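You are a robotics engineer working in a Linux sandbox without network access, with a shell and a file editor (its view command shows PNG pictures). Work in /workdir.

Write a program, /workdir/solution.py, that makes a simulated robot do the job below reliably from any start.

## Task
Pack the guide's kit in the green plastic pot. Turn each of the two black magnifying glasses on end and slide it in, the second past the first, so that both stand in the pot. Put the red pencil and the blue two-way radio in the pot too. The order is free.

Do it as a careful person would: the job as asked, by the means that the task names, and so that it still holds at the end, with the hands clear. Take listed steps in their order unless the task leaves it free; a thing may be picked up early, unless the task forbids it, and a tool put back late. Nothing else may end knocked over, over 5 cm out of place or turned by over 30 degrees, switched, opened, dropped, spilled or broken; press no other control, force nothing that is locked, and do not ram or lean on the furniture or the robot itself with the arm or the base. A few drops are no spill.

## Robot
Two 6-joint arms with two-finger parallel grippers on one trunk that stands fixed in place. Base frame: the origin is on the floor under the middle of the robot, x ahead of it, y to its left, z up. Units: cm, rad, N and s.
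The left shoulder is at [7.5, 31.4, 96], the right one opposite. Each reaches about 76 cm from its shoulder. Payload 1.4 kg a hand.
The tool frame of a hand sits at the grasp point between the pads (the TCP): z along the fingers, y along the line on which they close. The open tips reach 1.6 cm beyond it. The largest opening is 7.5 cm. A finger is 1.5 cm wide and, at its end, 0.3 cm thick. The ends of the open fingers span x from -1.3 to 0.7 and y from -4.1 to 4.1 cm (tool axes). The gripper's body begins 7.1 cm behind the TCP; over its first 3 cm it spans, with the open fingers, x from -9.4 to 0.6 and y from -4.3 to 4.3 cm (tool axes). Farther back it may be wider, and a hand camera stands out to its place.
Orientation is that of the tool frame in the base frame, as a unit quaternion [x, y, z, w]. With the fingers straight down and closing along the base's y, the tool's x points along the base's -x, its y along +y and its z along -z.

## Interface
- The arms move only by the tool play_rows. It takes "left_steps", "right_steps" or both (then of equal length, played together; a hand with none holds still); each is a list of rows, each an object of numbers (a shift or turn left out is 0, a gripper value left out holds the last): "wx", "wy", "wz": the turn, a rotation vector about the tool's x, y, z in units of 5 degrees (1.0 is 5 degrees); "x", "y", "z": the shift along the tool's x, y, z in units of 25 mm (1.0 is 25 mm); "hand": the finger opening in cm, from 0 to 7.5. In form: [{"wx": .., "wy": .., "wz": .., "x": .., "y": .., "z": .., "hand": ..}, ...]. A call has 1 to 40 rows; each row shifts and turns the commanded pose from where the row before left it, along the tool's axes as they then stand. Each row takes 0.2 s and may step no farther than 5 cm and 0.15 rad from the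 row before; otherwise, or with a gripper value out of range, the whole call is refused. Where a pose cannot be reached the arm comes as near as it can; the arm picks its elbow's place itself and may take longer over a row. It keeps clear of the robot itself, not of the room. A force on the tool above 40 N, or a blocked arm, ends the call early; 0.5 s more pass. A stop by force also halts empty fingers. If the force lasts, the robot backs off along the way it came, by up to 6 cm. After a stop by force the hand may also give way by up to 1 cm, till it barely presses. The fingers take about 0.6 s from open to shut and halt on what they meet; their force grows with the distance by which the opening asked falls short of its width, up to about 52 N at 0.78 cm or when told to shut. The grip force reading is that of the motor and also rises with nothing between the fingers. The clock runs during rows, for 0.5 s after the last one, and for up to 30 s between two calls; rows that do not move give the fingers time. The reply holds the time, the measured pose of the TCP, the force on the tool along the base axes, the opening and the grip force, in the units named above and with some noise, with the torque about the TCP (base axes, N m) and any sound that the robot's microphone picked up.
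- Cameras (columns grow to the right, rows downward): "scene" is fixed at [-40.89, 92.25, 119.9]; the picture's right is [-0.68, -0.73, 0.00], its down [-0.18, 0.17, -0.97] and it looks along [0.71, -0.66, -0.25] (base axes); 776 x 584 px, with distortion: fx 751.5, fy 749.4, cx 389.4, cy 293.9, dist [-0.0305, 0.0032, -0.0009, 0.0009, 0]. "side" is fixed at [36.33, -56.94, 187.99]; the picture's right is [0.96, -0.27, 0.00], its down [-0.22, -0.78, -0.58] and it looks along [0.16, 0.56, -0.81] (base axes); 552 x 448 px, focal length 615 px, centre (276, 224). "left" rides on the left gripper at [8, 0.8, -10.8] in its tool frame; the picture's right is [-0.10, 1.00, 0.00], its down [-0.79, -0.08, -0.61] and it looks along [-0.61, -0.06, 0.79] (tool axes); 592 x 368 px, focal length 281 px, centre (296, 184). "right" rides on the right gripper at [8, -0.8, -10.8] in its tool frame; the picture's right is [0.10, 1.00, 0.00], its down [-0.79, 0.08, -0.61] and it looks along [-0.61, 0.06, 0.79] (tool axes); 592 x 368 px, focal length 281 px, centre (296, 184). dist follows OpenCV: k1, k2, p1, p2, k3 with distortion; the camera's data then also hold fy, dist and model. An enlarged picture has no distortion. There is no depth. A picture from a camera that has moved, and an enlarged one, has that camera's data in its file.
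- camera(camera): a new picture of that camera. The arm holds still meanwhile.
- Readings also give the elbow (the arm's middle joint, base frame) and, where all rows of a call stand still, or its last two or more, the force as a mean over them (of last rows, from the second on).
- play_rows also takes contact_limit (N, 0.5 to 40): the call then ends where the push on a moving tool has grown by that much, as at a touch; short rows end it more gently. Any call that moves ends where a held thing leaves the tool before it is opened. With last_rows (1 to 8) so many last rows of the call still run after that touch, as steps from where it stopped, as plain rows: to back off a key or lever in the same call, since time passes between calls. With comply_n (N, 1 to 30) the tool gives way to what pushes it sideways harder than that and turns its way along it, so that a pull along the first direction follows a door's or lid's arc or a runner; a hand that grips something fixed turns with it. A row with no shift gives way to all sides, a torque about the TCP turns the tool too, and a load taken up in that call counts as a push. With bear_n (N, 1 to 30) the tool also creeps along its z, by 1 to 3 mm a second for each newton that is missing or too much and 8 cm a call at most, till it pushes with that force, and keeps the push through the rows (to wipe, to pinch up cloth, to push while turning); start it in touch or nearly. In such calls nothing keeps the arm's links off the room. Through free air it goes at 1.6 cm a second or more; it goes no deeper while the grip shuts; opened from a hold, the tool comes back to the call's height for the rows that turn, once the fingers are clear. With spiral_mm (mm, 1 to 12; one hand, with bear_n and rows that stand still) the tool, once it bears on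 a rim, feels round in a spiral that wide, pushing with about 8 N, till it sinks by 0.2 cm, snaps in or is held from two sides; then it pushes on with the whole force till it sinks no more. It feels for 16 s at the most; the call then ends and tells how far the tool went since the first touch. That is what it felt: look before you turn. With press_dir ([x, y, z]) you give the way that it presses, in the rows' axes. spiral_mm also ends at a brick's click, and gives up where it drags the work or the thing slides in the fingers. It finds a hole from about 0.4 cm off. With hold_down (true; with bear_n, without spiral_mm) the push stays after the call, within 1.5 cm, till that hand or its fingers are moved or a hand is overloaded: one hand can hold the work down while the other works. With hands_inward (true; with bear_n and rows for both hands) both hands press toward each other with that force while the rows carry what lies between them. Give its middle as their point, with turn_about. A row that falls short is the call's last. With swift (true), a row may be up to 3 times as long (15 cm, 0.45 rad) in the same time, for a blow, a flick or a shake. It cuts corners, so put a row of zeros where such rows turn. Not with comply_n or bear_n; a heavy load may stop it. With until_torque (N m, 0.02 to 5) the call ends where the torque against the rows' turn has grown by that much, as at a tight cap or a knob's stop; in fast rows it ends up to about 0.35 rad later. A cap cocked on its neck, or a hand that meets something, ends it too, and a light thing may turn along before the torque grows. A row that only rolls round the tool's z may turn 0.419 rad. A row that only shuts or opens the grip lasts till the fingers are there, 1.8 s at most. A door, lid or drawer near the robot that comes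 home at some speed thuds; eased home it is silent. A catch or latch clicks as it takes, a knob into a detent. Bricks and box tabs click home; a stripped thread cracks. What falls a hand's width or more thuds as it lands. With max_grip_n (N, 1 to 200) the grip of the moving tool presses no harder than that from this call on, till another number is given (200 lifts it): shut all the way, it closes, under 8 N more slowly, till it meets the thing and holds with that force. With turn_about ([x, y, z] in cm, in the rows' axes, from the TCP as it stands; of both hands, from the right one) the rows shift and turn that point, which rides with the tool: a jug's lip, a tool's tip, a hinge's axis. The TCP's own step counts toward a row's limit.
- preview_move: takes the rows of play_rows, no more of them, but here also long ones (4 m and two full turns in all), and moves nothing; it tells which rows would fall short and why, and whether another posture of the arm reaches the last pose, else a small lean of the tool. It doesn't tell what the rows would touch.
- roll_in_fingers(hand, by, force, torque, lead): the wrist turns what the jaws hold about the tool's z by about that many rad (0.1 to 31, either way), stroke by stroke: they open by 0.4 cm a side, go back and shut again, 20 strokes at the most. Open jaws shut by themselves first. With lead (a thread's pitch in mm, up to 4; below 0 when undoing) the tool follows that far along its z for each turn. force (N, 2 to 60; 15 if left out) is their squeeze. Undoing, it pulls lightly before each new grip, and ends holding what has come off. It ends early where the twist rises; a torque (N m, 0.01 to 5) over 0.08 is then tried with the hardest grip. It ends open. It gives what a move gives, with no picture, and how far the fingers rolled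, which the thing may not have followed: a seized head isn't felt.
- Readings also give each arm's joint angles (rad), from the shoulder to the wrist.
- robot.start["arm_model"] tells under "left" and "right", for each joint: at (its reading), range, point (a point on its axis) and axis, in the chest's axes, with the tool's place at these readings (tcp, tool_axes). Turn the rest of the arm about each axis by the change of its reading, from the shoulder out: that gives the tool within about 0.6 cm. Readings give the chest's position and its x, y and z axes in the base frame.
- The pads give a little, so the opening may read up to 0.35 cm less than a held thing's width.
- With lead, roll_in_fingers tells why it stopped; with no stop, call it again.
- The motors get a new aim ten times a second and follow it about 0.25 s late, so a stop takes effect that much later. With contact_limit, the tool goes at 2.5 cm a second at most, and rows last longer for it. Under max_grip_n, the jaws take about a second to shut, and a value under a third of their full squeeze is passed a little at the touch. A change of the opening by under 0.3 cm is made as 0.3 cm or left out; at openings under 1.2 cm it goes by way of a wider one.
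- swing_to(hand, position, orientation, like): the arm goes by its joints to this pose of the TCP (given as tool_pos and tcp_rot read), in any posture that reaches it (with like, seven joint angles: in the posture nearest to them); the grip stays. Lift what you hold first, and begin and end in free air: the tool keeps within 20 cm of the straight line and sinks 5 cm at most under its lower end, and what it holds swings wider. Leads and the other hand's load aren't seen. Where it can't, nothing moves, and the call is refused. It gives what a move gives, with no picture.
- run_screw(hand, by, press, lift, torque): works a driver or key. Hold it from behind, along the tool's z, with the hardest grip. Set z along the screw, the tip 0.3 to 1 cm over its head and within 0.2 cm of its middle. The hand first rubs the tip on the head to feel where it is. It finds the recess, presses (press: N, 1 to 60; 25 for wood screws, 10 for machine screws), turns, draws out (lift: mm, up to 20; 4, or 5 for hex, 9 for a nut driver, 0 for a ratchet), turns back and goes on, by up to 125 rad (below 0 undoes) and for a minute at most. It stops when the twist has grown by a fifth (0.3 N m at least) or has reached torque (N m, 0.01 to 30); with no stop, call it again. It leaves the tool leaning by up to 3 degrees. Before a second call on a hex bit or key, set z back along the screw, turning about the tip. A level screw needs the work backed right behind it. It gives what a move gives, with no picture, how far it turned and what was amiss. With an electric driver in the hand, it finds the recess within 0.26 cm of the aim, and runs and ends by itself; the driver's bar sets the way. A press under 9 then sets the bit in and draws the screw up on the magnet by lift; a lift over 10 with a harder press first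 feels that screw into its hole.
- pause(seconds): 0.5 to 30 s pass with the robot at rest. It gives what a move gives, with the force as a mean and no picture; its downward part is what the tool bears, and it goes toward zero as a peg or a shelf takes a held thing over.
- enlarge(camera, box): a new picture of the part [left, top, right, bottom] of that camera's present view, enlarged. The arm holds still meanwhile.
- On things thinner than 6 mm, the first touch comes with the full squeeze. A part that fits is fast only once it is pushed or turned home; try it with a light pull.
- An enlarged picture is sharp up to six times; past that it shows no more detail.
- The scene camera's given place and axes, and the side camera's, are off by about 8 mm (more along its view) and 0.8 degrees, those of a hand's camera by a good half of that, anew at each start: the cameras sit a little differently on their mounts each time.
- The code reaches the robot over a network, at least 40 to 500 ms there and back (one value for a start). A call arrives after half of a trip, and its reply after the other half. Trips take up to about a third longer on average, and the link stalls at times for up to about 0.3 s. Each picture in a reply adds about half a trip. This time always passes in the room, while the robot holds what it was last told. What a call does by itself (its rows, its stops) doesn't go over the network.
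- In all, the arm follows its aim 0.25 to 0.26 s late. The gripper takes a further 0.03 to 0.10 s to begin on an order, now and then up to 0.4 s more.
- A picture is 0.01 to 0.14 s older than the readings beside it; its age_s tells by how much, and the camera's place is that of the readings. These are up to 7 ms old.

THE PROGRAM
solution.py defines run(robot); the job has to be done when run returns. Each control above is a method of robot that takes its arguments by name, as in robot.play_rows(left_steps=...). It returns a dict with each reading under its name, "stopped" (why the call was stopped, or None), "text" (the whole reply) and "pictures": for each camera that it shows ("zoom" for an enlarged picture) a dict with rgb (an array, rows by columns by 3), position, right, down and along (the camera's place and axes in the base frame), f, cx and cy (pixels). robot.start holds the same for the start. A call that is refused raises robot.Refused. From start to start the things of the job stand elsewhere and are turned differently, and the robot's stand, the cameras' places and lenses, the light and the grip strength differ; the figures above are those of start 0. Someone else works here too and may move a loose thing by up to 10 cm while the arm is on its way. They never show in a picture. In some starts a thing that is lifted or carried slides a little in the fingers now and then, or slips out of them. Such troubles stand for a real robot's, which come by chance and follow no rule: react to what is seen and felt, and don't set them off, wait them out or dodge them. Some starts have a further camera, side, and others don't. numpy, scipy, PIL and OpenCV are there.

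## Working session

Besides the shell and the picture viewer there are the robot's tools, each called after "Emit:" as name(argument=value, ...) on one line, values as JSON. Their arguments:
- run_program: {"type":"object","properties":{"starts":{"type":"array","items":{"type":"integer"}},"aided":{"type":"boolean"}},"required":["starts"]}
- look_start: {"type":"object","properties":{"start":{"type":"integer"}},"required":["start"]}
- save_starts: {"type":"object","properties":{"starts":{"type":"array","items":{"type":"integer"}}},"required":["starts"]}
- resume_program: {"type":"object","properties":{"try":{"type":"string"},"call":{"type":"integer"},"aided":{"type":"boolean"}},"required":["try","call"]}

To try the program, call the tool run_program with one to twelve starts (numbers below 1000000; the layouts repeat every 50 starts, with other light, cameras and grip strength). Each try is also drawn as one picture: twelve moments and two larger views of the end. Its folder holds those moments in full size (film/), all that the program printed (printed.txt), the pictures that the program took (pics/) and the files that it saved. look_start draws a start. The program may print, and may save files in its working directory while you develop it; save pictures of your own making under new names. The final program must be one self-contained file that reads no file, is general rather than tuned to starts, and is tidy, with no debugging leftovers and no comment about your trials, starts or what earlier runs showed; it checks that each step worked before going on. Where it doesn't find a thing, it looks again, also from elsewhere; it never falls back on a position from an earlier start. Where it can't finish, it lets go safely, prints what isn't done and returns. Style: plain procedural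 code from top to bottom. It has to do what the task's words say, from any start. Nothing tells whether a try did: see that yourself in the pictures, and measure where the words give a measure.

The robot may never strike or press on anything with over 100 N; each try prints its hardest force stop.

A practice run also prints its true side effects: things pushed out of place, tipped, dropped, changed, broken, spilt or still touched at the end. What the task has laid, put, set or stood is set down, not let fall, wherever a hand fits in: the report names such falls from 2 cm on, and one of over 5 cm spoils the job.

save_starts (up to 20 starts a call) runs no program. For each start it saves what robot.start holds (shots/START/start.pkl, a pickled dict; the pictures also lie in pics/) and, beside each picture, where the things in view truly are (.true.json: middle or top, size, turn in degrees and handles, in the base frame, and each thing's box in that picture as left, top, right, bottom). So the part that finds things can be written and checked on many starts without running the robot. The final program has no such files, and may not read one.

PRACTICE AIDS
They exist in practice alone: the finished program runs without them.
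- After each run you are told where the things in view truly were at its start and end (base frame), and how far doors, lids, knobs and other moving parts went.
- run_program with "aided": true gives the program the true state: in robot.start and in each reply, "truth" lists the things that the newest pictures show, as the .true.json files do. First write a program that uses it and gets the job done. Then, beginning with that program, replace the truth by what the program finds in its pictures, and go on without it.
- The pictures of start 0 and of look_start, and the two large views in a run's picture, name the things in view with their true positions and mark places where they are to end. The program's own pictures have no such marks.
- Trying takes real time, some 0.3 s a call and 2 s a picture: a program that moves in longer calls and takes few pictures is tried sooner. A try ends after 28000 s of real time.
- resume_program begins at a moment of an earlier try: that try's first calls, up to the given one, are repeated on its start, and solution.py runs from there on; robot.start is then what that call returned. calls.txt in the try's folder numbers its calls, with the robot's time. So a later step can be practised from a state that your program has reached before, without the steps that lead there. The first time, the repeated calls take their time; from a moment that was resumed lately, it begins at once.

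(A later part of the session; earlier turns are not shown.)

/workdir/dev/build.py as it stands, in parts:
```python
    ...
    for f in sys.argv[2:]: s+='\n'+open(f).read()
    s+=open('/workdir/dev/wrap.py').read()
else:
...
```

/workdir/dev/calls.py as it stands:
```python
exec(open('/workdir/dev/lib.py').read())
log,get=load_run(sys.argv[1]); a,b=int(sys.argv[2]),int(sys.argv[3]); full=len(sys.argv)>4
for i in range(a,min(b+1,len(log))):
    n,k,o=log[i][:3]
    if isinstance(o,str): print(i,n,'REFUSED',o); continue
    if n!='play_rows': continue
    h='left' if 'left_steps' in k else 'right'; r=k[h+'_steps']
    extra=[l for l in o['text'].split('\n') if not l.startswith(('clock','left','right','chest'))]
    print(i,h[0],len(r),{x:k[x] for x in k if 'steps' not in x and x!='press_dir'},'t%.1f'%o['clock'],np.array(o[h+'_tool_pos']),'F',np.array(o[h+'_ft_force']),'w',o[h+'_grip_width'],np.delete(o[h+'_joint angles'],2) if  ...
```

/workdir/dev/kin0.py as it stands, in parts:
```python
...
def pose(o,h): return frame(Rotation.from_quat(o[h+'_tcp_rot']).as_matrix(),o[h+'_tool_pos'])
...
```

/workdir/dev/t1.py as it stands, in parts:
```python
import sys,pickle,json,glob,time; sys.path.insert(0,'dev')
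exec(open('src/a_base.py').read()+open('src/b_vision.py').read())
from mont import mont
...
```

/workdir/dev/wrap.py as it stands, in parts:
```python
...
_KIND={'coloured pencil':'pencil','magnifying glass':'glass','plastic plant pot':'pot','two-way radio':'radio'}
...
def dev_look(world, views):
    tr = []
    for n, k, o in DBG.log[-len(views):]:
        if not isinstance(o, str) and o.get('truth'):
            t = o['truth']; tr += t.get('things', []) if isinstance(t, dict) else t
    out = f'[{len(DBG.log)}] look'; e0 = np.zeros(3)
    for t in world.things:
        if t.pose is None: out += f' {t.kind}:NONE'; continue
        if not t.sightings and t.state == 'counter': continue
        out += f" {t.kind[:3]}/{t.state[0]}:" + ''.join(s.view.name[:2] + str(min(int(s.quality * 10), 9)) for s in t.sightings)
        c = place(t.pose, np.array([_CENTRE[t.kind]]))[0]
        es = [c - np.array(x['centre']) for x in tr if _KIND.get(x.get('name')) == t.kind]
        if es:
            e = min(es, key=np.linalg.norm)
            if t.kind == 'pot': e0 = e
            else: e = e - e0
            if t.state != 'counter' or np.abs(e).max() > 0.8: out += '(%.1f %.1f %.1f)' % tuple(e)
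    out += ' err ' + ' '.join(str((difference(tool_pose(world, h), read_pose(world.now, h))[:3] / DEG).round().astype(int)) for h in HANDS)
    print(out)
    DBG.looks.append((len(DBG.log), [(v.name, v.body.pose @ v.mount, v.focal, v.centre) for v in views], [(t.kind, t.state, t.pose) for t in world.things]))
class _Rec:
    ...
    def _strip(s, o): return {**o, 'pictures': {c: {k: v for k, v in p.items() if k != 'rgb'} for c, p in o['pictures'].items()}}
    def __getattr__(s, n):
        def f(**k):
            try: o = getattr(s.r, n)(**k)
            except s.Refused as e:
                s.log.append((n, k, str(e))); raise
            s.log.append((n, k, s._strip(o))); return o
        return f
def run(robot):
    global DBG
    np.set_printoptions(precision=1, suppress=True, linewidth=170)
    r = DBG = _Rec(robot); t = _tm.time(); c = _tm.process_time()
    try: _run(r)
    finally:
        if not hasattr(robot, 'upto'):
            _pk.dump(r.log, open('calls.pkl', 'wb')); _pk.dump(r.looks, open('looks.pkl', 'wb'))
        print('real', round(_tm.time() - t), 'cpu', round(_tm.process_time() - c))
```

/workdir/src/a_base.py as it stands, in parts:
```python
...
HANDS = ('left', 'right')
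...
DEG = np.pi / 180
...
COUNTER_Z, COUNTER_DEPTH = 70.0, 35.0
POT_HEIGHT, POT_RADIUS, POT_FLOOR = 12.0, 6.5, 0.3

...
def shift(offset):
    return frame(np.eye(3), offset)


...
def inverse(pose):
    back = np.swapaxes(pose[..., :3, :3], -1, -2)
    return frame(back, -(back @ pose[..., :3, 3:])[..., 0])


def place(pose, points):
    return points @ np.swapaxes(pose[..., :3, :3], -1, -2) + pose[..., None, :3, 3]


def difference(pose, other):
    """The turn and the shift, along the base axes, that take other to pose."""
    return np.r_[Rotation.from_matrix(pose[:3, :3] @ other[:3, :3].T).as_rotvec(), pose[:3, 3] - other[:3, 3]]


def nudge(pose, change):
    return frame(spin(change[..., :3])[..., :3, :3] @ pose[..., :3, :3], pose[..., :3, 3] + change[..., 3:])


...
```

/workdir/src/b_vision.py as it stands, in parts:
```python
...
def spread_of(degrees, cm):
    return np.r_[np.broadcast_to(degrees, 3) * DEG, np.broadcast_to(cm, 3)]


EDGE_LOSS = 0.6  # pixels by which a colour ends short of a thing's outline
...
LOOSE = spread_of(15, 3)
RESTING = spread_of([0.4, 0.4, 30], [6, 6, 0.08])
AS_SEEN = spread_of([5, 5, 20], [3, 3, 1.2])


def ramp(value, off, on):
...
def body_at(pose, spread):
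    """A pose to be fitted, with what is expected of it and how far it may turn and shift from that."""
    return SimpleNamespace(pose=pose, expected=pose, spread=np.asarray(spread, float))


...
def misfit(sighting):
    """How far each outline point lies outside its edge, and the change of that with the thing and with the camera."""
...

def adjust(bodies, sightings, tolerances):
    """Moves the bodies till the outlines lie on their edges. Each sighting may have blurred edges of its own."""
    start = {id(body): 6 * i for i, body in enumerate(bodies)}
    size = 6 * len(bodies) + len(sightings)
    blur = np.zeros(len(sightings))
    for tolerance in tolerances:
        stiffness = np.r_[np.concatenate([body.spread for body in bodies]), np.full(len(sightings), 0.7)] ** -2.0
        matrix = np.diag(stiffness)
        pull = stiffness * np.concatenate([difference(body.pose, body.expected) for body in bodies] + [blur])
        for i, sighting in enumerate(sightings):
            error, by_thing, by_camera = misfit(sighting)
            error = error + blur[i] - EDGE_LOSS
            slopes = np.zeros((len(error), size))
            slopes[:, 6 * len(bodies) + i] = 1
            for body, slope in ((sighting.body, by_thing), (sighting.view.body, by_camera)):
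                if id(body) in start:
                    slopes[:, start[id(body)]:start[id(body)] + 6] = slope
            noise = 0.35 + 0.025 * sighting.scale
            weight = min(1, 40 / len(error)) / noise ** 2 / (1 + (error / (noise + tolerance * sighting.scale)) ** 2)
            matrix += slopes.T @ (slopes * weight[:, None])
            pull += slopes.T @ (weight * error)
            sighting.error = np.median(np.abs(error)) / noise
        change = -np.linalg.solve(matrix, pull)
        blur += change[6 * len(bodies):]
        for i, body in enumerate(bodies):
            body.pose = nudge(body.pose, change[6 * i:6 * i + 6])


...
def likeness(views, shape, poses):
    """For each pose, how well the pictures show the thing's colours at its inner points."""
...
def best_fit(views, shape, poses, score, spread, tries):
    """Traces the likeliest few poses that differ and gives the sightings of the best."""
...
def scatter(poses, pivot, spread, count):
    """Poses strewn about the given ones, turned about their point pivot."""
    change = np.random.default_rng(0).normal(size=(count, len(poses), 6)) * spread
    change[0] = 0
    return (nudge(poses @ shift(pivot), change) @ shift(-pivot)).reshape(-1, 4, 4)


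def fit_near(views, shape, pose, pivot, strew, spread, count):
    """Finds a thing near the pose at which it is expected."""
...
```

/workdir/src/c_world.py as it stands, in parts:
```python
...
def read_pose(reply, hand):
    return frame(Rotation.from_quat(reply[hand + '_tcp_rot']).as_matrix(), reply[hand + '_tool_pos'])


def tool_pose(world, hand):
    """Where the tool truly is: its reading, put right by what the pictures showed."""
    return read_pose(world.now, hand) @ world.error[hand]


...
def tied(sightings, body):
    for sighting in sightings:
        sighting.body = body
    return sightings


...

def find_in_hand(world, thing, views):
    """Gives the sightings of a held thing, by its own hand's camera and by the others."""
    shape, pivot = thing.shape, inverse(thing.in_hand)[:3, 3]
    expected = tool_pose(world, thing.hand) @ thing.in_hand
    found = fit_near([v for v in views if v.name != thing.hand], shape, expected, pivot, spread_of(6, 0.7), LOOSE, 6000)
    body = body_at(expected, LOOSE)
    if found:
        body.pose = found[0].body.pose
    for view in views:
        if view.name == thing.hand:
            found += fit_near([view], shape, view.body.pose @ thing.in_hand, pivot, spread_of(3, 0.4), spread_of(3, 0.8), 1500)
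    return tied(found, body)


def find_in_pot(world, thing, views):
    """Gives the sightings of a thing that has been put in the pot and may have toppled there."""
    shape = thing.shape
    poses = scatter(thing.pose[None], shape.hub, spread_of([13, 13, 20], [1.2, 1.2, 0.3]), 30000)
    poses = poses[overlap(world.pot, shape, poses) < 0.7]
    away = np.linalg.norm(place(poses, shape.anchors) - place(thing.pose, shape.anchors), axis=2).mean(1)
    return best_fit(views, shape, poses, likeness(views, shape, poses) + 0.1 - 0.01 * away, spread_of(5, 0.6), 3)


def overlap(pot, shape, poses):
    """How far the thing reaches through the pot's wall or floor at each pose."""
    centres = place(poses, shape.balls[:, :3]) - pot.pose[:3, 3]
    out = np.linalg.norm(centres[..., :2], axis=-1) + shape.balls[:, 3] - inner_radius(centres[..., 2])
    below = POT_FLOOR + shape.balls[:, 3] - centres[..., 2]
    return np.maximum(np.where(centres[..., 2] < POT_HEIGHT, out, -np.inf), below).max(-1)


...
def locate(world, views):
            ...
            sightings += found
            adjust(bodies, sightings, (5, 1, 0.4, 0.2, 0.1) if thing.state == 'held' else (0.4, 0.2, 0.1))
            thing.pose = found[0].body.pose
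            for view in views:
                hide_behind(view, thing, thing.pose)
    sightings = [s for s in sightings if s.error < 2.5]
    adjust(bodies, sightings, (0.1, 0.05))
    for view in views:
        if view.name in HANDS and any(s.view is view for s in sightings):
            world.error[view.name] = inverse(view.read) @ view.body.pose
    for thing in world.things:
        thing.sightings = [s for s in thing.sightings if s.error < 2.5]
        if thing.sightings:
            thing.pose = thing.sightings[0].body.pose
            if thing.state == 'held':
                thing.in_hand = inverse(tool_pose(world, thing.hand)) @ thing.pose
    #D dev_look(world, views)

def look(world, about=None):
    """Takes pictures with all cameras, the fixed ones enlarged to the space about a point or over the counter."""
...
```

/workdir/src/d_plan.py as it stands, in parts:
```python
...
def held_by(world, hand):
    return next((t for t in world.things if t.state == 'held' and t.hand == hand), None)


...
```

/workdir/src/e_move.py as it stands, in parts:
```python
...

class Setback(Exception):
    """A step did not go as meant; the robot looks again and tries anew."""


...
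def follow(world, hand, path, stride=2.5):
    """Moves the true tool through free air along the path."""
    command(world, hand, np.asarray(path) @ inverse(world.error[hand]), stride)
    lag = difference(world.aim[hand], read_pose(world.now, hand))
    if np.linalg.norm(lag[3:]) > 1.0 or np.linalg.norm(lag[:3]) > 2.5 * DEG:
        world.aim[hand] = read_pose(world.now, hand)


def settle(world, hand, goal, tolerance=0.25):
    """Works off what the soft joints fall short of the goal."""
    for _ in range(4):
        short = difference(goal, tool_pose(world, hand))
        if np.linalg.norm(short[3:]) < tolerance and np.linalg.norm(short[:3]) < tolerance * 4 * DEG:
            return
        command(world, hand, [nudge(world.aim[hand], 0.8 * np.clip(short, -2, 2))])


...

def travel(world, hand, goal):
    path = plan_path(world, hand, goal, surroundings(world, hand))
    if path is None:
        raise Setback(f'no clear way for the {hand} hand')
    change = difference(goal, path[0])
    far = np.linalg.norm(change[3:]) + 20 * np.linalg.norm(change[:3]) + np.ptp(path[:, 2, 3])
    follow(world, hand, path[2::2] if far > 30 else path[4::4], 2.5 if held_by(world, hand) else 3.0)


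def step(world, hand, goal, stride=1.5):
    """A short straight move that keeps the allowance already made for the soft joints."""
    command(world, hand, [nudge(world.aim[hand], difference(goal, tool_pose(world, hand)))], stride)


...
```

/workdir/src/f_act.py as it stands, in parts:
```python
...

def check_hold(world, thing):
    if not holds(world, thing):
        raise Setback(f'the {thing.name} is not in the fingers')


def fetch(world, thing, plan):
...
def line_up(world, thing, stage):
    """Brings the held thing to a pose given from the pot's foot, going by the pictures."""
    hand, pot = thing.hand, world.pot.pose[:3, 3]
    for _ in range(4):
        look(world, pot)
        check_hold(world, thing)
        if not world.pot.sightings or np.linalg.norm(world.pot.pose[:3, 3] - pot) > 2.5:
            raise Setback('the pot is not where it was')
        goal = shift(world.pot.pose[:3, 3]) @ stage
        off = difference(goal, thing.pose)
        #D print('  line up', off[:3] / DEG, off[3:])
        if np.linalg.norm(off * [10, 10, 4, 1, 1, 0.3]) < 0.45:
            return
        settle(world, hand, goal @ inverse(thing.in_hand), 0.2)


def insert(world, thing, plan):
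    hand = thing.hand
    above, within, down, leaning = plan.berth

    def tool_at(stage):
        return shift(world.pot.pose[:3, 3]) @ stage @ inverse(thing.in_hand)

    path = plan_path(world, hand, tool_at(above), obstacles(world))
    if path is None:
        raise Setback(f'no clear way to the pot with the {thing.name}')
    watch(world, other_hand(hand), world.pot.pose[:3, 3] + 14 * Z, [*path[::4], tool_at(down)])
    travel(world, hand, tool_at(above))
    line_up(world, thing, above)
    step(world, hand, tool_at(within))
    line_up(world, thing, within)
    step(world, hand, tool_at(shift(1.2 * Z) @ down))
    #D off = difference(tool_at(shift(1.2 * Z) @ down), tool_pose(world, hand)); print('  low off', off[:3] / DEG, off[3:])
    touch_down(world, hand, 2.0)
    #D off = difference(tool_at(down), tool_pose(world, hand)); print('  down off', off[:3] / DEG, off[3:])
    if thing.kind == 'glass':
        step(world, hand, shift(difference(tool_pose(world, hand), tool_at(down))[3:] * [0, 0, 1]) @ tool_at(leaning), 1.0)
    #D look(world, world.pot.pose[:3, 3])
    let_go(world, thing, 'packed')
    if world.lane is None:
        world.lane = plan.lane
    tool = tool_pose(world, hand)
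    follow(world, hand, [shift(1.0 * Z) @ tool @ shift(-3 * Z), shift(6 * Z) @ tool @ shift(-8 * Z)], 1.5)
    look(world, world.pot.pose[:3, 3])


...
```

```bash
cd /workdir; sed -i "s/if not hasattr(robot, 'upto'):/if type(robot).__name__ != 'Replay':/" dev/wrap.py
python3 - <<'E'
s=open('dev/wrap.py').read()
s=s.replace("            try: o = getattr(s.r, n)(**k)\n","            t0 = _tm.time()\n            try: o = getattr(s.r, n)(**k)\n")
s=s.replace("s.log.append((n, k, s._strip(o))); return o","s.log.append((n, k, {**s._strip(o), 'real': _tm.time() - t0})); return o")
s=s.replace("        print('real', round(_tm.time() - t), 'cpu', round(_tm.process_time() - c))","""        tt = {}
        for n, k, o in r.log[1:]:
            if not isinstance(o, str): tt.setdefault(n[:3] + k.get('camera', '')[:2], []).append(o['real'])
        print('real', round(_tm.time() - t), 'cpu', round(_tm.process_time() - c), {k: (len(v), round(sum(v))) for k, v in tt.items()})""")
open('dev/wrap.py','w').write(s)
E
ls runs/009_start25; sed -n 120,160p runs/009_start25/calls.txt | tr '\n' ';'; ls -l --time-style=full-iso runs/009_start25/pics/*.png | awk '{print $7,$9}' | sed 's/runs.*pics.//' | sed -n 30,50p
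```

```text
calls.txt
film
film.png
pics
printed.txt
solution.py
120 184.2 s enlarge;121 184.7 s enlarge;122 185.2 s camera;123 185.6 s camera;124 194.0 s play_rows;125 195.2 s play_rows;126 196.9 s play_rows;127 197.9 s play_rows;128 198.2 s enlarge;129 198.8 s enlarge;130 199.2 s camera;131 199.7 s camera;132 204.1 s play_rows;133 205.4 s play_rows;134 206.6 s play_rows;135 207.8 s play_rows;136 208.1 s enlarge;137 208.7 s enlarge;138 209.1 s camera;139 209.6 s camera;140 212.5 s play_rows;141 213.7 s play_rows;142 214.6 s play_rows;143 215.6 s play_rows;144 215.9 s enlarge;145 216.4 s enlarge;146 216.9 s camera;147 217.4 s camera;148 220.1 s play_rows;149 221.1 s play_rows;150 222.1 s play_rows;151 223.1 s play_rows;152 226.6 s play_rows;153 227.6 s play_rows;154 228.6 s play_rows;155 229.8 s play_rows;156 231.4 s play_rows;157 231.7 s enlarge;158 232.2 s enlarge;159 232.8 s camera;160 233.2 s camera;00:00:00.000000000 060_right.png
00:00:00.000000000 064_zoom.png
00:00:00.000000000 065_zoom.png
00:00:00.000000000 066_left.png
00:00:00.000000000 067_right.png
00:00:00.000000000 072_zoom.png
00:00:00.000000000 073_zoom.png
00:00:00.000000000 075_left.png
00:00:00.000000000 076_right.png
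00:00:00.000000000 080_zoom.png
00:00:00.000000000 081_zoom.png
00:00:00.000000000 082_left.png
00:00:00.000000000 083_right.png
00:00:00.000000000 090_zoom.png
00:00:00.000000000 091_zoom.png
00:00:00.000000000 092_left.png
00:00:00.000000000 093_right.png
00:00:00.000000000 104_zoom.png
00:00:00.000000000 105_zoom.png
00:00:00.000000000 106_left.png
00:00:00.000000000 107_right.png
```

```bash
cd /workdir; python3 - <<'E'
s=open('src/b_vision.py').read()
s=s.replace('''    return SimpleNamespace(pose=pose, expected=pose, spread=np.asarray(spread, float))
''','''    return SimpleNamespace(pose=pose, expected=pose, spread=np.asarray(spread, float), holder=None)
''')
s=s.replace('''def adjust(bodies, sightings, tolerances):''','''def slippage(body):
    """How far a held body has left its place in the fingers, in units of IN_FINGERS, with the slopes of that."""
    tool, implied = body.holder.pose, body.pose @ inverse(body.in_hand)
    by_holder = -np.kron(np.eye(2), tool[:3, :3].T) / IN_FINGERS[:, None]
    lever = np.eye(6)
    lever[3:, :3] = np.cross(np.eye(3), implied[:3, 3] - body.pose[:3, 3]).T
    return -by_holder @ difference(implied, tool), -by_holder @ lever, by_holder


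def adjust(bodies, sightings, tolerances):''')
old=s[s.index("        for i, sighting in enumerate(sightings):\n            error, by_thing, by_camera = misfit(sighting)"):s.index("        change = -np.linalg.solve(matrix, pull)")]
new='''        terms = [(*slippage(body), body, body.holder, np.ones(6), None) for body in bodies if body.holder is not None]
        for i, sighting in enumerate(sightings):
            error, by_thing, by_camera = misfit(sighting)
            error = error + blur[i] - EDGE_LOSS
            noise = 0.35 + 0.025 * sighting.scale
            weight = min(1, 40 / len(error)) / noise ** 2 / (1 + (error / (noise + tolerance * sighting.scale)) ** 2)
            terms.append((error, by_thing, by_camera, sighting.body, sighting.view.body, weight, 6 * len(bodies) + i))
            sighting.error = np.median(np.abs(error)) / noise
        for error, by_first, by_second, first, second, weight, blurred in terms:
            slopes = np.zeros((len(error), size))
            if blurred is not None:
                slopes[:, blurred] = 1
            for body, slope in ((first, by_first), (second, by_second)):
                if id(body) in start:
                    slopes[:, start[id(body)]:start[id(body)] + 6] = slope
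            matrix += slopes.T @ (slopes * weight[:, None])
            pull += slopes.T @ (weight * error)
'''
s=s.replace(old,new)
s=s.replace("AS_SEEN = spread_of([5, 5, 20], [3, 3, 1.2])\n","AS_SEEN = spread_of([5, 5, 20], [3, 3, 1.2])\nIN_FINGERS = spread_of([2.5, 3, 1.2], [0.3, 0.12, 0.2])\n")
open('src/b_vision.py','w').write(s)

s=open('src/c_world.py').read()
old=s[s.index('def find_in_hand('):s.index('def overlap(')]
new='''def find_in_hand(world, thing, views):
    """Gives the sightings of a held thing, by its own hand's camera and by the others."""
    own = next(view for view in views if view.name == thing.hand)
    shape, pivot, expected = thing.shape, inverse(thing.in_hand)[:3, 3], own.body.pose @ thing.in_hand
    strew = spread_of([6, 6, 1 if thing.kind == 'pencil' else 6], 0.7)
    found = fit_near([view for view in views if view is not own], shape, expected, pivot, strew, spread_of(4, 1), 6000)
    body = body_at(expected, LOOSE)
    body.holder, body.in_hand = own.body, thing.in_hand
    if found:
        body.pose = found[0].body.pose
    found += fit_near([own], shape, expected, pivot, strew / 2, spread_of(3, 0.8), 1500)
    return tied(found, body)


def find_in_pot(world, thing, views):
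    """Gives the sightings of a thing that has been put in the pot and may have toppled there."""
    shape = thing.shape
    poses = np.concatenate([scatter(thing.pose[None], shape.hub, spread_of([13, 13, 20], 1.2) * size, count)
                            for size, count in ((0.25, 3000), (1, 25000))])
    lowest = (place(poses, shape.balls[:, :3])[..., 2] - shape.balls[:, 3]).min(1)
    poses = shift(np.outer(COUNTER_Z + POT_FLOOR - lowest, Z)) @ poses
    poses = poses[overlap(world.pot, shape, poses) < 0.7]
    away = np.linalg.norm(place(poses, shape.anchors) - place(thing.pose, shape.anchors), axis=2).mean(1)
    score = likeness(views, shape, poses) + 0.1 - 0.01 * away
    return best_fit(views, shape, poses, score, spread_of(5, [0.6, 0.6, 0.3]), 3)


'''
s=s.replace(old,new)
s=s.replace("return np.maximum(np.where(centres[..., 2] < POT_HEIGHT, out, -np.inf), below).max(-1)","return np.where(centres[..., 2] < POT_HEIGHT, out, -np.inf).max(-1)").replace("    below = POT_FLOOR + shape.balls[:, 3] - centres[..., 2]\n","").replace("pot's wall or floor at each pose","pot's wall at each pose")
s=s.replace('''        if view.name in HANDS and any(s.view is view for s in sightings):
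            world.error''','''        if view.name in HANDS:
            world.error''')
open('src/c_world.py','w').write(s)

s=open('src/a_base.py').read()
s=s.replace("12.0, 6.5, 0.3","12.0, 6.5, 0.35")
open('src/a_base.py','w').write(s)

s=open('src/e_move.py').read()
s=s.replace('''    if np.linalg.norm(lag[3:]) > 1.0 or np.linalg.norm(lag[:3]) > 2.5 * DEG:
        world.aim[hand] = read_pose(world.now, hand)
''','''    if np.linalg.norm(lag[3:]) > 2.5 or np.linalg.norm(lag[:3]) > 8 * DEG:
        world.aim[hand] = read_pose(world.now, hand)
        #D print('  lag', lag[:3] / DEG, lag[3:], world.now['text'])
        raise Setback(f'the {hand} hand did not get there')
''')
s=s.replace("0.8 * np.clip(short, -2, 2))])","0.8 * np.clip(short, -SMALL_STEP, SMALL_STEP))])")
s=s.replace("class Setback(Exception):","SMALL_STEP = spread_of(8, 2)\n\n\nclass Setback(Exception):")
s=s.replace('''def travel(world, hand, goal):
''','''def travel(world, hand, goal):
    """Takes the tool to the goal by a clear path. What is known of its error holds only in part in the new posture."""
''')
s=s.replace('''    follow(world, hand, path[2::2] if far > 30 else path[4::4], 2.5 if held_by(world, hand) else 3.0)
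''','''    if far > 15:
        world.error[hand] = nudge(np.eye(4), difference(world.error[hand], np.eye(4)) * np.repeat([0.7, 0.4], 3))
    follow(world, hand, path[2::2] if far > 30 else path[4::4], 2.5 if held_by(world, hand) else 3.0)
''')
open('src/e_move.py','w').write(s)

s=open('src/f_act.py').read()
old=s[s.index("    step(world, hand, tool_at(shift(1.2 * Z) @ down))"):s.index("    let_go(world, thing, 'packed')")]
new='''    step(world, hand, tool_at(shift(1.5 * Z) @ down))
    settle(world, hand, tool_at(shift(1.0 * Z) @ down))
    #D off = difference(tool_at(shift(1.0 * Z) @ down), tool_pose(world, hand)); print('  low off', off[:3] / DEG, off[3:])
    step(world, hand, tool_at(shift(0.3 * Z) @ leaning), 1.0)
    #D off = difference(tool_at(leaning), tool_pose(world, hand)); print('  down off', off[:3] / DEG, off[3:])
    #D look(world, world.pot.pose[:3, 3]); off = difference(shift(world.pot.pose[:3, 3]) @ leaning, thing.pose); print('  seen off', off[:3] / DEG, off[3:])
'''
s=s.replace(old,new)
s=s.replace('''    check_hold(world, thing)
    look(world)


def let_go''','''    check_hold(world, thing)


def let_go''')
s=s.replace("off * [10, 10, 4, 1, 1, 0.3]) < 0.45","off * [10, 10, 4, 1, 1, 0.15]) < 0.55")
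open('src/f_act.py','w').write(s)
s=open('dev/wrap.py').read()
s=s.replace("            if t.kind == 'pot': e0 = e\n","            if t.kind == 'pot': e0 = e; out += str([(x['centre'][:2], x['yaw']) for x in tr if _KIND.get(x.get('name')) == 'pot'][0]).replace(' ', '')\n")
open('dev/wrap.py','w').write(s)
E
python3 dev/build.py dbg
```

```text
1419 lines
```

Emit:
run_program(starts=[25,0,14,27], aided=true)

```text
start 25: the program ran to its end; ended at 384 s after 242 calls; force stops 0; side effects: none; picture: runs/010_start25/film.png
truly, at the start (base frame, cm): magnifying glass middle [46.3, 25.8, 70.6], turned -82.0 degrees; plastic plant pot middle [58.6, 3.2, 76.0], turned 52.0 degrees; magnifying glass middle [39.4, 0.0, 70.6], turned -70.0 degrees; coloured pencil middle [48.2, -25.7, 70.4], turned 177.0 degrees; two-way radio middle [64.9, -24.8, 79.2], turned 84.0 degrees
truly, at the end (base frame, cm): magnifying glass middle [59.4, 5.6, 79.1], turned 81.0 degrees; plastic plant pot middle [58.6, 3.1, 76.0], turned 52.0 degrees; magnifying glass middle [61.2, 4.9, 79.4], turned 35.0 degrees; coloured pencil middle [55.3, 5.1, 77.4], turned -113.0 degrees; two-way radio middle [56.9, 1.8, 79.6], turned 125.0 degrees; award certificate stand middle [61.0, 44.2, 92.0], turned -88.0 degrees; computer mouse middle [45.2, 44.3, 71.9], turned -60.0 degrees
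truly, parts that move: binocular cupboard door turns from 0 (shut) to 100 (open) degrees: 0 at the start, 0 to 0 on the way, 0 at the end; magnifier cupboard door turns from 0 (shut) to 100 (open) degrees: 0 at the start, 0 to 0 on the way, 0 at the end
.9
[203] PLAN pencil held right insert lane 32 cost 0.8 dip 18 s 11.9
  lag [ 0.8 -0.9 -0.6] [ 0.4 -0.1  2.9] clock: 325.6
left_tool_pos: [57.23, 24.5, 97.43]
left_tcp_rot: [0.503, 0.798, -0.177, 0.281]
left_ft_force: [-6.1, -0.2, -1.7]
left_torque: [0.03, 0.01, 0.08]
left_grip_width: 7.45
left_finger_force: 0.0
left_joint angles: [-0.017, 0.827, 0.0, 0.731, 1.26, 0.963, -1.04]
left_elbow: [27.42, 30.38, 113.91]
right_tool_pos: [53.61, 6.2, 93.78]
right_tcp_rot: [0.169, 0.794, -0.121, 0.572]
right_ft_force: [6.4, 10.9, 0.1]
right_torque: [0.03, 0.02, -0.02]
right_grip_width: 0.82
right_finger_force: 56.1
right_joint angles: [0.885, 1.026, 0.0, 0.812, 0.635, 2.726, 0.859]
right_elbow: [21.6, -11.0, 109.7]
right joints allow a turn about the tool's z of: [1.222, -0.524]
chest position: [-0.01, -0.0, 96.01]
chest axes: [[1.0, 0.0, 0.0], [0.0, 1.0, 0.0], [0.0, 0.0, 1.0]]
Setback: the right hand did not get there
[209] look pot/c:sc8si9le8([58.6,3.1],52.0) gla/p:sc9(-0.0 -0.2 0.1) gla/p:sc7le8(0.1 -0.4 -0.4) pen/h:sc9si9le9ri9(-0.0 0.0 -0.3) rad/p:sc7le8ri7(-0.1 0.1 0.5) err [ 2 -1  0] [-1  0  2]
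[209] PLAN pencil held right insert lane 32 cost 0.8 dip 18 s 12.1
[215] look pot/c:sc8si9le8([58.6,3.1],52.0) gla/p:sc9le6(-0.0 -0.3 0.1) gla/p:sc7le9(0.1 -0.5 0.2) pen/h:sc9le9ri9(0.0 -0.2 -0.5) rad/p:sc8le9(-0.1 0.2 0.5) err [ 2 -1  0] [-2 -1  2]
  line up [-0.1  1.1 -0.3] [-0.5  0.4 -1.3]
[221] look pot/c:sc8si9le8([58.6,3.1],52.0) gla/p:sc9le7(-0.0 -0.3 0.1) gla/p:sc7le7(0.0 -1.0 0.4) pen/h:sc9le9ri9(-0.0 0.0 -0.6) rad/p:sc8le8(-0.1 0.2 0.5) err [ 3 -1  0] [-2  0  2]
  line up [0.1 0.1 0.2] [-0.1 -0.2 -0.1]
[226] look pot/c:sc8si9le8([58.6,3.1],52.0) gla/p:sc9(0.0 -0.1 0.1) gla/p:sc8(0.0 -1.1 0.3) pen/h:sc7si9le8ri9(0.0 0.1 -0.3) rad/p:sc6le7ri5(-0.1 0.2 0.5) err [ 3 -1  1] [-1 -2  1]
  line up [-0.8 -0.2  0.4] [ 0.1 -0.1  0.2]
  low off [ 0.1 -0.1 -0.2] [-0.   0.1  0. ]
  down off [ 0.4 -0.2  0.2] [ 0.   0.1 -0.1]
[234] look pot/c:sc8si9le8ri9([58.6,3.1],52.0) gla/p:sc9le5(-0.0 -0.4 0.1) gla/p:sc8le5(0.1 -0.9 0.4) pen/h:sc4(-0.1 0.2 0.5) rad/p:sc7le7ri7(-0.1 0.2 0.3) err [ 3 -1  0] [-3 -1  2]
  seen off [ 1.9 -1.6 -1.2] [ 0.3  0.2 -1. ]
[240] look pot/c:sc8si9le8([58.6,3.1],52.0) gla/p:sc9le5(-0.0 -0.4 0.1) gla/p:sc8le5(0.0 -1.0 0.4) pen/p:sc5si9le7(0.1 -0.6 0.6) rad/p:sc7le6ri9(-0.1 0.1 0.5) err [ 3 -1  0] [-2 -1  1]
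real 1023 cpu 79 {'pla': (116, 730), 'camle': (32, 52), 'camri': (32, 51), 'camsc': (1, 2), 'camsi': (1, 2), 'enlsc': (30, 53), 'enlsi': (30, 55)}

start 0: the program crashed; ended at 379 s after 305 calls; force stops 0; side effects: none; picture: runs/010_start0/film.png
truly, at the start (base frame, cm): magnifying glass middle [55.4, 37.6, 70.6], turned -177.0 degrees; plastic plant pot middle [66.9, 18.5, 76.0], turned 4.0 degrees; magnifying glass middle [48.1, 19.0, 70.6], turned 91.0 degrees; coloured pencil middle [51.0, -4.5, 70.4], turned 124.0 degrees; two-way radio middle [71.5, -10.9, 79.2], turned -58.0 degrees; computer mouse middle [50.2, 61.6, 71.9], turned -60.0 degrees
truly, at the end (base frame, cm): magnifying glass middle [69.6, 21.3, 79.1], turned 86.0 degrees; plastic plant pot middle [69.1, 18.5, 76.0], turned -4.0 degrees; magnifying glass middle [71.0, 21.6, 79.0], turned 80.0 degrees; coloured pencil middle [51.0, -4.5, 70.4], turned 124.0 degrees; two-way radio middle [67.3, 17.2, 79.6], turned -52.0 degrees
truly, parts that move: magnifier cupboard door turns from 0 (shut) to 100 (open) degrees: 0 at the start, 0 to 0 on the way, 0 at the end
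he arm can't take that pose from this posture; short by 0.5 cm and 0.052 rad)
right joints allow a turn about the tool's z of: [0.0, -0.175]
chest position: [0.0, -0.01, 96.01]
chest axes: [[1.0, 0.0, 0.0], [0.0, 1.0, 0.0], [0.0, 0.0, 1.0]]
Setback: the right hand did not get there
[303] look pot/c:sc8si8ri8([69.1,18.5],-4.0)(0.9 -0.2 -0.0) gla/p:si5(0.4 0.1 0.1) gla/p:(-1.4 0.1 0.3) pen/c:sc9si9 rad/p:sc8ri5(-0.1 -0.1 0.5) err [  0   8 -11] [1 0 0]
  lag [-12.1  18.4 -68.2] [-26.8 -32.9   6.5] clock: 379.1
left_tool_pos: [27.2, 37.65, 107.68]
left_tcp_rot: [0.018, 0.979, 0.059, 0.194]
left_ft_force: [-1.1, -0.1, -1.3]
left_torque: [0.01, -0.03, 0.05]
left_grip_width: 7.49
left_finger_force: 0.0
left_joint angles: [-0.288, -0.318, 0.0, 1.707, 1.344, 1.566, -0.325]
left_elbow: [0.01, 28.2, 121.1]
right_tool_pos: [53.56, -4.77, 100.45]
right_tcp_rot: [-0.541, 0.785, 0.165, 0.254]
right_ft_force: [-1.3, -0.8, 1.1]
right_torque: [0.06, -0.01, 0.05]
right_grip_width: 7.49
right_finger_force: 0.0
right_joint angles: [0.412, 1.005, 0.0, 0.262, 1.401, 1.157, -0.695]
right_elbow: [28.3, -20.31, 110.11]
right hand out of reach, approached as far as the arm can: row 1 (row 1: the arm can't take that pose from this posture; short by 0.6 cm and 0.052 rad)
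right joints allow a turn about the tool's z of: [0.0, 0.0]
chest position: [0.0, -0.01, 96.01]
chest axes: [[1.0, 0.0, 0.0], [0.0, 1.0, 0.0], [0.0, 0.0, 1.0]]
real 1087 cpu 89 {'pla': (139, 771), 'camle': (42, 55), 'camri': (42, 51), 'camsc': (1, 2), 'camsi': (1, 1), 'enlsc': (40, 59), 'enlsi': (40, 59)}
Traceback (most recent call last):
  File "solution.py", line 1412, in run
    try: _run(r)
         ~~~~^^^
  File "solution.py", line 1366, in run
    park(world, hand)
    ~~~~^^^^^^^^^^^^^
  File "solution.py", line 1185, in park
    travel(world, hand, overlook(hand))
    ~~~~~~^^^^^^^^^^^^^^^^^^^^^^^^^^^^^
  File "solution.py", line 1129, in travel
    follow(world, hand, path[2::2] if far > 30 else path[4::4], 2.5 if held_by(world, hand) else 3.0)
    ~~~~~~^^^^^^^^^^^^^^^^^^^^^^^^^^^^^^^^^^^^^^^^^^^^^^^^^^^^^^^^^^^^^^^^^^^^^^^^^^^^^^^^^^^^^^^^^^^
  File "solution.py", line 1103, in follow
    raise Setback(f'the {hand} hand did not get there')
<run_path>.Setback: the right hand did not get there

start 14: the program ran to its end; ended at 445 s after 287 calls; force stops 0; side effects: nursery pot was pushed out of place; picture: runs/010_start14/film.png
truly, at the start (base frame, cm): magnifying glass middle [52.3, 34.6, 70.6], turned 10.0 degrees; plastic plant pot middle [54.6, 16.2, 76.0], turned 80.0 degrees; magnifying glass middle [39.1, 15.3, 70.6], turned -89.0 degrees; coloured pencil middle [41.9, -10.2, 70.4], turned -2.0 degrees; two-way radio middle [65.9, -10.1, 79.2], turned -106.0 degrees
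truly, at the end (base frame, cm): magnifying glass middle [62.0, 12.4, 79.3], turned -14.0 degrees; plastic plant pot middle [59.7, 13.1, 76.0], turned 86.0 degrees; magnifying glass middle [63.5, 13.3, 79.0], turned 24.0 degrees; coloured pencil middle [57.5, 10.0, 77.4], turned 160.0 degrees; two-way radio middle [57.5, 13.7, 79.6], turned -107.0 degrees
truly, parts that move: magnifier cupboard door turns from 0 (shut) to 100 (open) degrees: 0 at the start, 0 to 0 on the way, 0 at the end; binocular cupboard door turns from 0 (shut) to 100 (open) degrees: 0 at the start, 0 to 0 on the way, 0 at the end
 12.0
  lag [ 1.4 -1.5  0.2] [ 0.1 -0.2  2.7] clock: 387.6
left_tool_pos: [47.49, 19.99, 97.49]
left_tcp_rot: [0.236, 0.929, -0.075, 0.275]
left_ft_force: [-1.7, 0.3, 0.3]
left_torque: [0.03, 0.02, 0.04]
left_grip_width: 7.47
left_finger_force: 0.1
left_joint angles: [0.194, 0.248, 0.0, 1.621, 0.717, 1.398, -0.253]
left_elbow: [14.32, 28.39, 121.6]
right_tool_pos: [56.72, 9.89, 93.96]
right_tcp_rot: [-0.487, 0.685, 0.342, 0.421]
right_ft_force: [-4.2, -2.4, -2.8]
right_torque: [0.07, -0.03, -0.01]
right_grip_width: 0.82
right_finger_force: 57.8
right_joint angles: [0.517, 0.937, 0.0, 0.988, 0.215, 0.873, -0.325]
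right_elbow: [26.19, -18.51, 111.6]
right joints allow a turn about the tool's z of: [2.443, -1.745]
chest position: [0.01, 0.0, 96.01]
chest axes: [[1.0, 0.0, 0.0], [0.0, 1.0, 0.0], [0.0, 0.0, 1.0]]
Setback: the right hand did not get there
[254] look pot/c:sc8si9le8([60.1,13.5],89.0)(-0.1 0.8 -0.0) gla/p:sc6si4le5(-0.0 0.1 -0.1) gla/p:sc9si5le6(0.1 0.0 0.0) pen/h:sc9si7le9ri9(0.1 0.1 1.1) rad/p:sc9le8(0.0 -0.1 0.4) err [2 3 0] [-2  0  1]
[254] PLAN pencil held right insert lane -16 cost 0.7 dip 19 s 12.1
[260] look pot/c:sc8si8le8([59.7,13.1],86.0) gla/p:sc7si6(0.2 -0.0 0.1) gla/p:sc8si7le6(0.0 -0.1 -0.1) pen/h:sc8le9ri9(0.1 0.1 -0.1) rad/p:sc8si4le4(0.1 0.0 0.4) err [ 2  3 -1] [ 1 -1  0]
  line up [-7.8  3.8  0. ] [-1.4 -1.9 -0.7]
[266] look pot/c:sc8si9le8([59.7,13.1],86.0)(0.1 0.9 0.0) gla/p:sc7si6(0.2 -0.1 0.0) gla/p:sc9si8le6(0.0 -0.0 -0.0) pen/h:sc9si5le9ri9(0.1 0.0 -0.5) rad/p:sc9si6le4(0.1 0.1 0.4) err [ 2  3 -1] [ 2 -1  1]
  line up [-0.7 -0.  -1.1] [ 0.1 -0.1  0.3]
[271] look pot/c:sc8si8le8ri7([59.7,13.1],86.0) gla/p:sc6(0.2 -0.5 -0.3) gla/p:sc8si6le6(-0.0 -0.1 -0.1) pen/h:sc6le9ri9(0.0 0.1 0.5) rad/p:sc9le5(0.1 0.1 0.5) err [ 2  3 -1] [-4  1  2]
  line up [ 0.1 -0.1 -1.2] [-0.  -0.1 -1.3]
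  low off [-0.2  0.5  0. ] [-0.2 -0.2  0. ]
  down off [-0.4  0.8  0.1] [-0.1 -0.1 -0.6]
[279] look pot/c:sc8si8le8ri7([59.7,13.1],86.0) gla/p:sc7ri5(0.1 -0.0 0.1) gla/p:sc8si8le5(0.0 -0.1 -0.0) pen/h:le9(0.2 0.0 0.8) rad/p:sc9le5(0.1 0.0 0.4) err [ 2  3 -1] [-3  1  2]
  seen off [-3.   1.8  0.3] [-0.6 -0.3 -1. ]
[285] look pot/c:sc8si8le9ri7([59.7,13.1],86.0)(0.1 0.9 0.0) gla/p:sc7(0.2 -0.3 -0.2) gla/p:sc9si9le5(-0.0 -0.0 0.0) pen/p:le9(0.9 -0.5 0.7) rad/p:sc8le5ri9(0.0 0.1 0.4) err [ 2  3 -1] [-2  1  3]
real 1233 cpu 97 {'pla': (129, 828), 'camle': (40, 72), 'camri': (40, 71), 'camsc': (1, 2), 'camsi': (1, 2), 'enlsc': (38, 82), 'enlsi': (38, 80)}

start 27: the program crashed; ended at 154 s after 127 calls; force stops 0; side effects: none; picture: runs/010_start27/film.png
truly, at the start (base frame, cm): magnifying glass middle [49.7, 16.4, 70.6], turned 3.0 degrees; plastic plant pot middle [38.9, -13.2, 76.0], turned 6.0 degrees; magnifying glass middle [33.3, 7.4, 70.6], turned 84.0 degrees; coloured pencil middle [45.0, -26.9, 70.4], turned -133.0 degrees; two-way radio middle [61.5, -21.3, 79.2], turned 136.0 degrees; award certificate stand middle [52.5, 43.0, 92.0], turned -88.0 degrees; computer mouse middle [36.7, 43.0, 71.9], turned -60.0 degrees
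truly, at the end (base frame, cm): magnifying glass middle [48.1, 14.3, 70.6], turned -119.0 degrees; plastic plant pot middle [38.9, -13.2, 76.0], turned 6.0 degrees; magnifying glass middle [40.7, -15.4, 79.5], turned -50.0 degrees; coloured pencil middle [45.0, -26.9, 70.4], turned -133.0 degrees; two-way radio middle [61.5, -21.3, 79.2], turned 136.0 degrees; computer mouse middle [36.7, 43.0, 71.9], turned -60.0 degrees; award certificate stand middle [52.5, 43.0, 92.0], turned -88.0 degrees; magnifier cupboard door middle [30.3, 16.6, 35.5], turned to 0.0 degrees (shut 0.0, open 100.0)
truly, parts that move: magnifier cupboard door turns from 0 (shut) to 100 (open) degrees: 0 at the start, 0 to 0 on the way, 0 at the end
2 {'pla': (65, 290), 'camle': (16, 15), 'camri': (16, 13), 'camsc': (1, 1), 'camsi': (1, 1), 'enlsc': (14, 18), 'enlsi': (14, 15)}
Traceback (most recent call last):
  File "solution.py", line 1352, in pack
    advance(world, thing)
    ~~~~~~~^^^^^^^^^^^^^^
  File "solution.py", line 1345, in advance
    insert(world, thing, plan)
    ~~~~~~^^^^^^^^^^^^^^^^^^^^
  File "solution.py", line 1303, in insert
    watch(world, other_hand(hand), world.pot.pose[:3, 3] + 14 * Z, [*path[::4], tool_at(down)])
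    ~~~~~^^^^^^^^^^^^^^^^^^^^^^^^^^^^^^^^^^^^^^^^^^^^^^^^^^^^^^^^^^^^^^^^^^^^^^^^^^^^^^^^^^^^^^
  File "solution.py", line 1203, in watch
    return travel(world, hand, goal)
  File "solution.py", line 1129, in travel
    follow(world, hand, path[2::2] if far > 30 else path[4::4], 2.5 if held_by(world, hand) else 3.0)
    ~~~~~~^^^^^^^^^^^^^^^^^^^^^^^^^^^^^^^^^^^^^^^^^^^^^^^^^^^^^^^^^^^^^^^^^^^^^^^^^^^^^^^^^^^^^^^^^^^
  File "solution.py", line 1098, in follow
    command(world, hand, np.asarray(path) @ inverse(world.error[hand]), stride)
    ~~~~~~~^^^^^^^^^^^^^^^^^^^^^^^^^^^^^^^^^^^^^^^^^^^^^^^^^^^^^^^^^^^^^^^^^^^^
  File "solution.py", line 1093, in command
    play(world, hand, rows)
    ~~~~^^^^^^^^^^^^^^^^^^^
  File "solution.py", line 1087, in play
    raise Setback(f"the {hand} hand was stopped: {world.now['stopped']}")
<run_path>.Setback: the right hand was stopped: stopped in row 1 (left hand): the held thing left the tool; the commanded pose is now the measured one

During handling of the above exception, another exception occurred:

Traceback (most recent call last):
  File "solution.py", line 1412, in run
    try: _run(r)
         ~~~~^^^
  File "solution.py", line 1364, in run
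    pack(world, thing)
    ~~~~^^^^^^^^^^^^^^
  File "solution.py", line 1356, in pack
    recover(world)
    ~~~~~~~^^^^^^^
  File "solution.py", line 1330, in recover
    rise(world, hand, HOVER)
    ~~~~^^^^^^^^^^^^^^^^^^^^
  File "solution.py", line 1138, in rise
    follow(world, hand, [shift(height * Z) @ tool_pose(world, hand)], 1.5)
    ~~~~~~^^^^^^^^^^^^^^^^^^^^^^^^^^^^^^^^^^^^^^^^^^^^^^^^^^^^^^^^^^^^^^^^
  File "solution.py", line 1103, in follow
    raise Setback(f'the {hand} hand did not get there')
<run_path>.Setback: the left hand did not get there
```

```bash
cd /workdir; for s in 25 0 14 27; do echo == $s; python3 dev/calls.py runs/010_start$s 1 400 f | grep -E "reach|stopped|short|sound|thud" | cut -c1-330 | head -8; done; python3 - <<'E'
import pickle
st=pickle.load(open('/workdir/shots/0/start.pkl','rb')); print(st['arm_model']['right']['range'])
E
grep -E "PLAN|Setback" runs/010_start0/printed.txt runs/010_start14/printed.txt runs/010_start27/printed.txt -h | cut -c1-150
```

```text
== 25
28 r 32 {} t60.1 [45.34 -3.49 81.36] F [-1.  -0.4  0.5] w 0.0 [0.5  0.61 1.78 0.29 1.54 1.2 ] stopped in row 11 (right hand): the held thing left the tool; the commanded pose is now the measured one stopped in row 11 (right hand): the held thing left the tool; the commanded pose is now the measured one
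== 0
== 14
== 27
125 r 16 {} t152.4 [ 27.46 -37.63 107.39] F [-0.3 -0.7 -0.2] w 7.49 [-0.36 -0.23  1.63  1.42  1.46 -0.37] stopped in row 1 (left hand): the held thing left the tool; the commanded pose is now the measured one stopped in row 1 (left hand): the held thing left the tool; the commanded pose is now the measured one
[[-2.58309, 3.01942], [-1.53589, 2.05949], [0.0, 0.0], [0.03491, 3.05433], [-1.53589, 1.53589], [0.03491, 3.10669], [-2.05949, 2.05949]]
[13] PLAN first glass counter left insert lane -11 cost 0.9 dip -0 s 15.0
[33] PLAN first glass held left insert lane -11 cost 0.5 dip -0 s 15.0
Setback: the left hand did not get there
[39] PLAN first glass held left insert lane 37 cost 2.1 dip -15 s 14.6
Setback: the left hand did not get there
[81] PLAN second glass counter left transfer [54. 26.] cost 4.3 dip -0 s 15.0
Setback: the left hand did not get there
[107] PLAN second glass held left transfer [54. 26.] cost 3.8 dip 0 s 15.0
[121] PLAN second glass counter left insert lane 37 cost 0.9 dip -0 s 15.0
Setback: the left hand did not get there
[153] PLAN second glass held left insert lane 37 cost 0.5 dip -1 s 15.1
[185] PLAN radio counter right transfer [ 59. -14.] cost 5.0 dip 30 s 15.3
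Setback: the radio has been moved
[205] PLAN radio counter left insert lane 37 cost 1.8 dip -0 s 16.6
Setback: the left hand did not get there
[233] PLAN radio held left insert lane 37 cost 0.5 dip 1 s 15.4
[288] PLAN pencil counter left insert lane 37 cost 1.5 dip 24 s 12.1
Setback: the right hand did not get there
[293] PLAN pencil counter left insert lane 37 cost 1.5 dip 18 s 11.9
Setback: the right hand did not get there
[298] PLAN pencil counter left insert lane 37 cost 1.5 dip 24 s 12.1
Setback: the right hand did not get there
    raise Setback(f'the {hand} hand did not get there')
<run_path>.Setback: the right hand did not get there
[13] PLAN first glass counter left insert lane -15 cost 0.9 dip 12 s 15.2
[27] PLAN first glass held left insert lane -15 cost 0.5 dip 12 s 15.2
Setback: the pot is not where it was
[37] PLAN first glass held left insert lane -16 cost 0.5 dip 11 s 15.4
[69] PLAN second glass counter left transfer [48. 26.] cost 4.3 dip -18 s 14.6
Setback: the left hand did not get there
[94] PLAN second glass held left transfer [48. 26.] cost 3.8 dip -17 s 14.7
[109] PLAN second glass counter left insert lane -16 cost 0.9 dip 12 s 15.2
Setback: the left hand did not get there
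[129] PLAN second glass held left insert lane -16 cost 0.5 dip 12 s 15.2
[161] PLAN radio counter left insert lane -16 cost 1.2 dip 10 s 15.2
Setback: the radio has been moved
[172] PLAN radio counter left insert lane -16 cost 1.1 dip 10 s 15.2
Setback: the left hand did not get there
[191] PLAN radio held left insert lane -16 cost 0.5 dip 11 s 15.3
[228] PLAN pencil counter right insert lane -16 cost 1.3 dip 24 s 12.0
[247] PLAN pencil held right insert lane -16 cost 0.8 dip 24 s 12.0
Setback: the right hand did not get there
[254] PLAN pencil held right insert lane -16 cost 0.7 dip 19 s 12.1
[13] PLAN second glass counter left insert lane -52 cost 0.9 dip 12 s 15.2
[32] PLAN second glass held left insert lane -52 cost 0.5 dip 12 s 15.2
[62] PLAN first glass counter left transfer [53. 23.] cost 4.9 dip -18 s 14.6
Setback: the left hand did not get there
[83] PLAN first glass held left transfer [53. 23.] cost 4.3 dip -18 s 14.7
[99] PLAN first glass counter left insert lane -52 cost 1.4 dip 12 s 15.2
Setback: the first glass is not where it was
[109] PLAN first glass counter left insert lane -52 cost 1.4 dip 12 s 15.2
[125] PLAN first glass held left insert lane -52 cost 0.9 dip 12 s 15.2
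Setback: the right hand was stopped: stopped in row 1 (left hand): the held thing left the tool; the commanded pose is now the measured one
    raise Setback(f"the {hand} hand was stopped: {world.now['stopped']}")
<run_path>.Setback: the right hand was stopped: stopped in row 1 (left hand): the held thing left the tool; the commanded pose is now the measured one
    raise Setback(f'the {hand} hand did not get there')
<run_path>.Setback: the left hand did not get there
```

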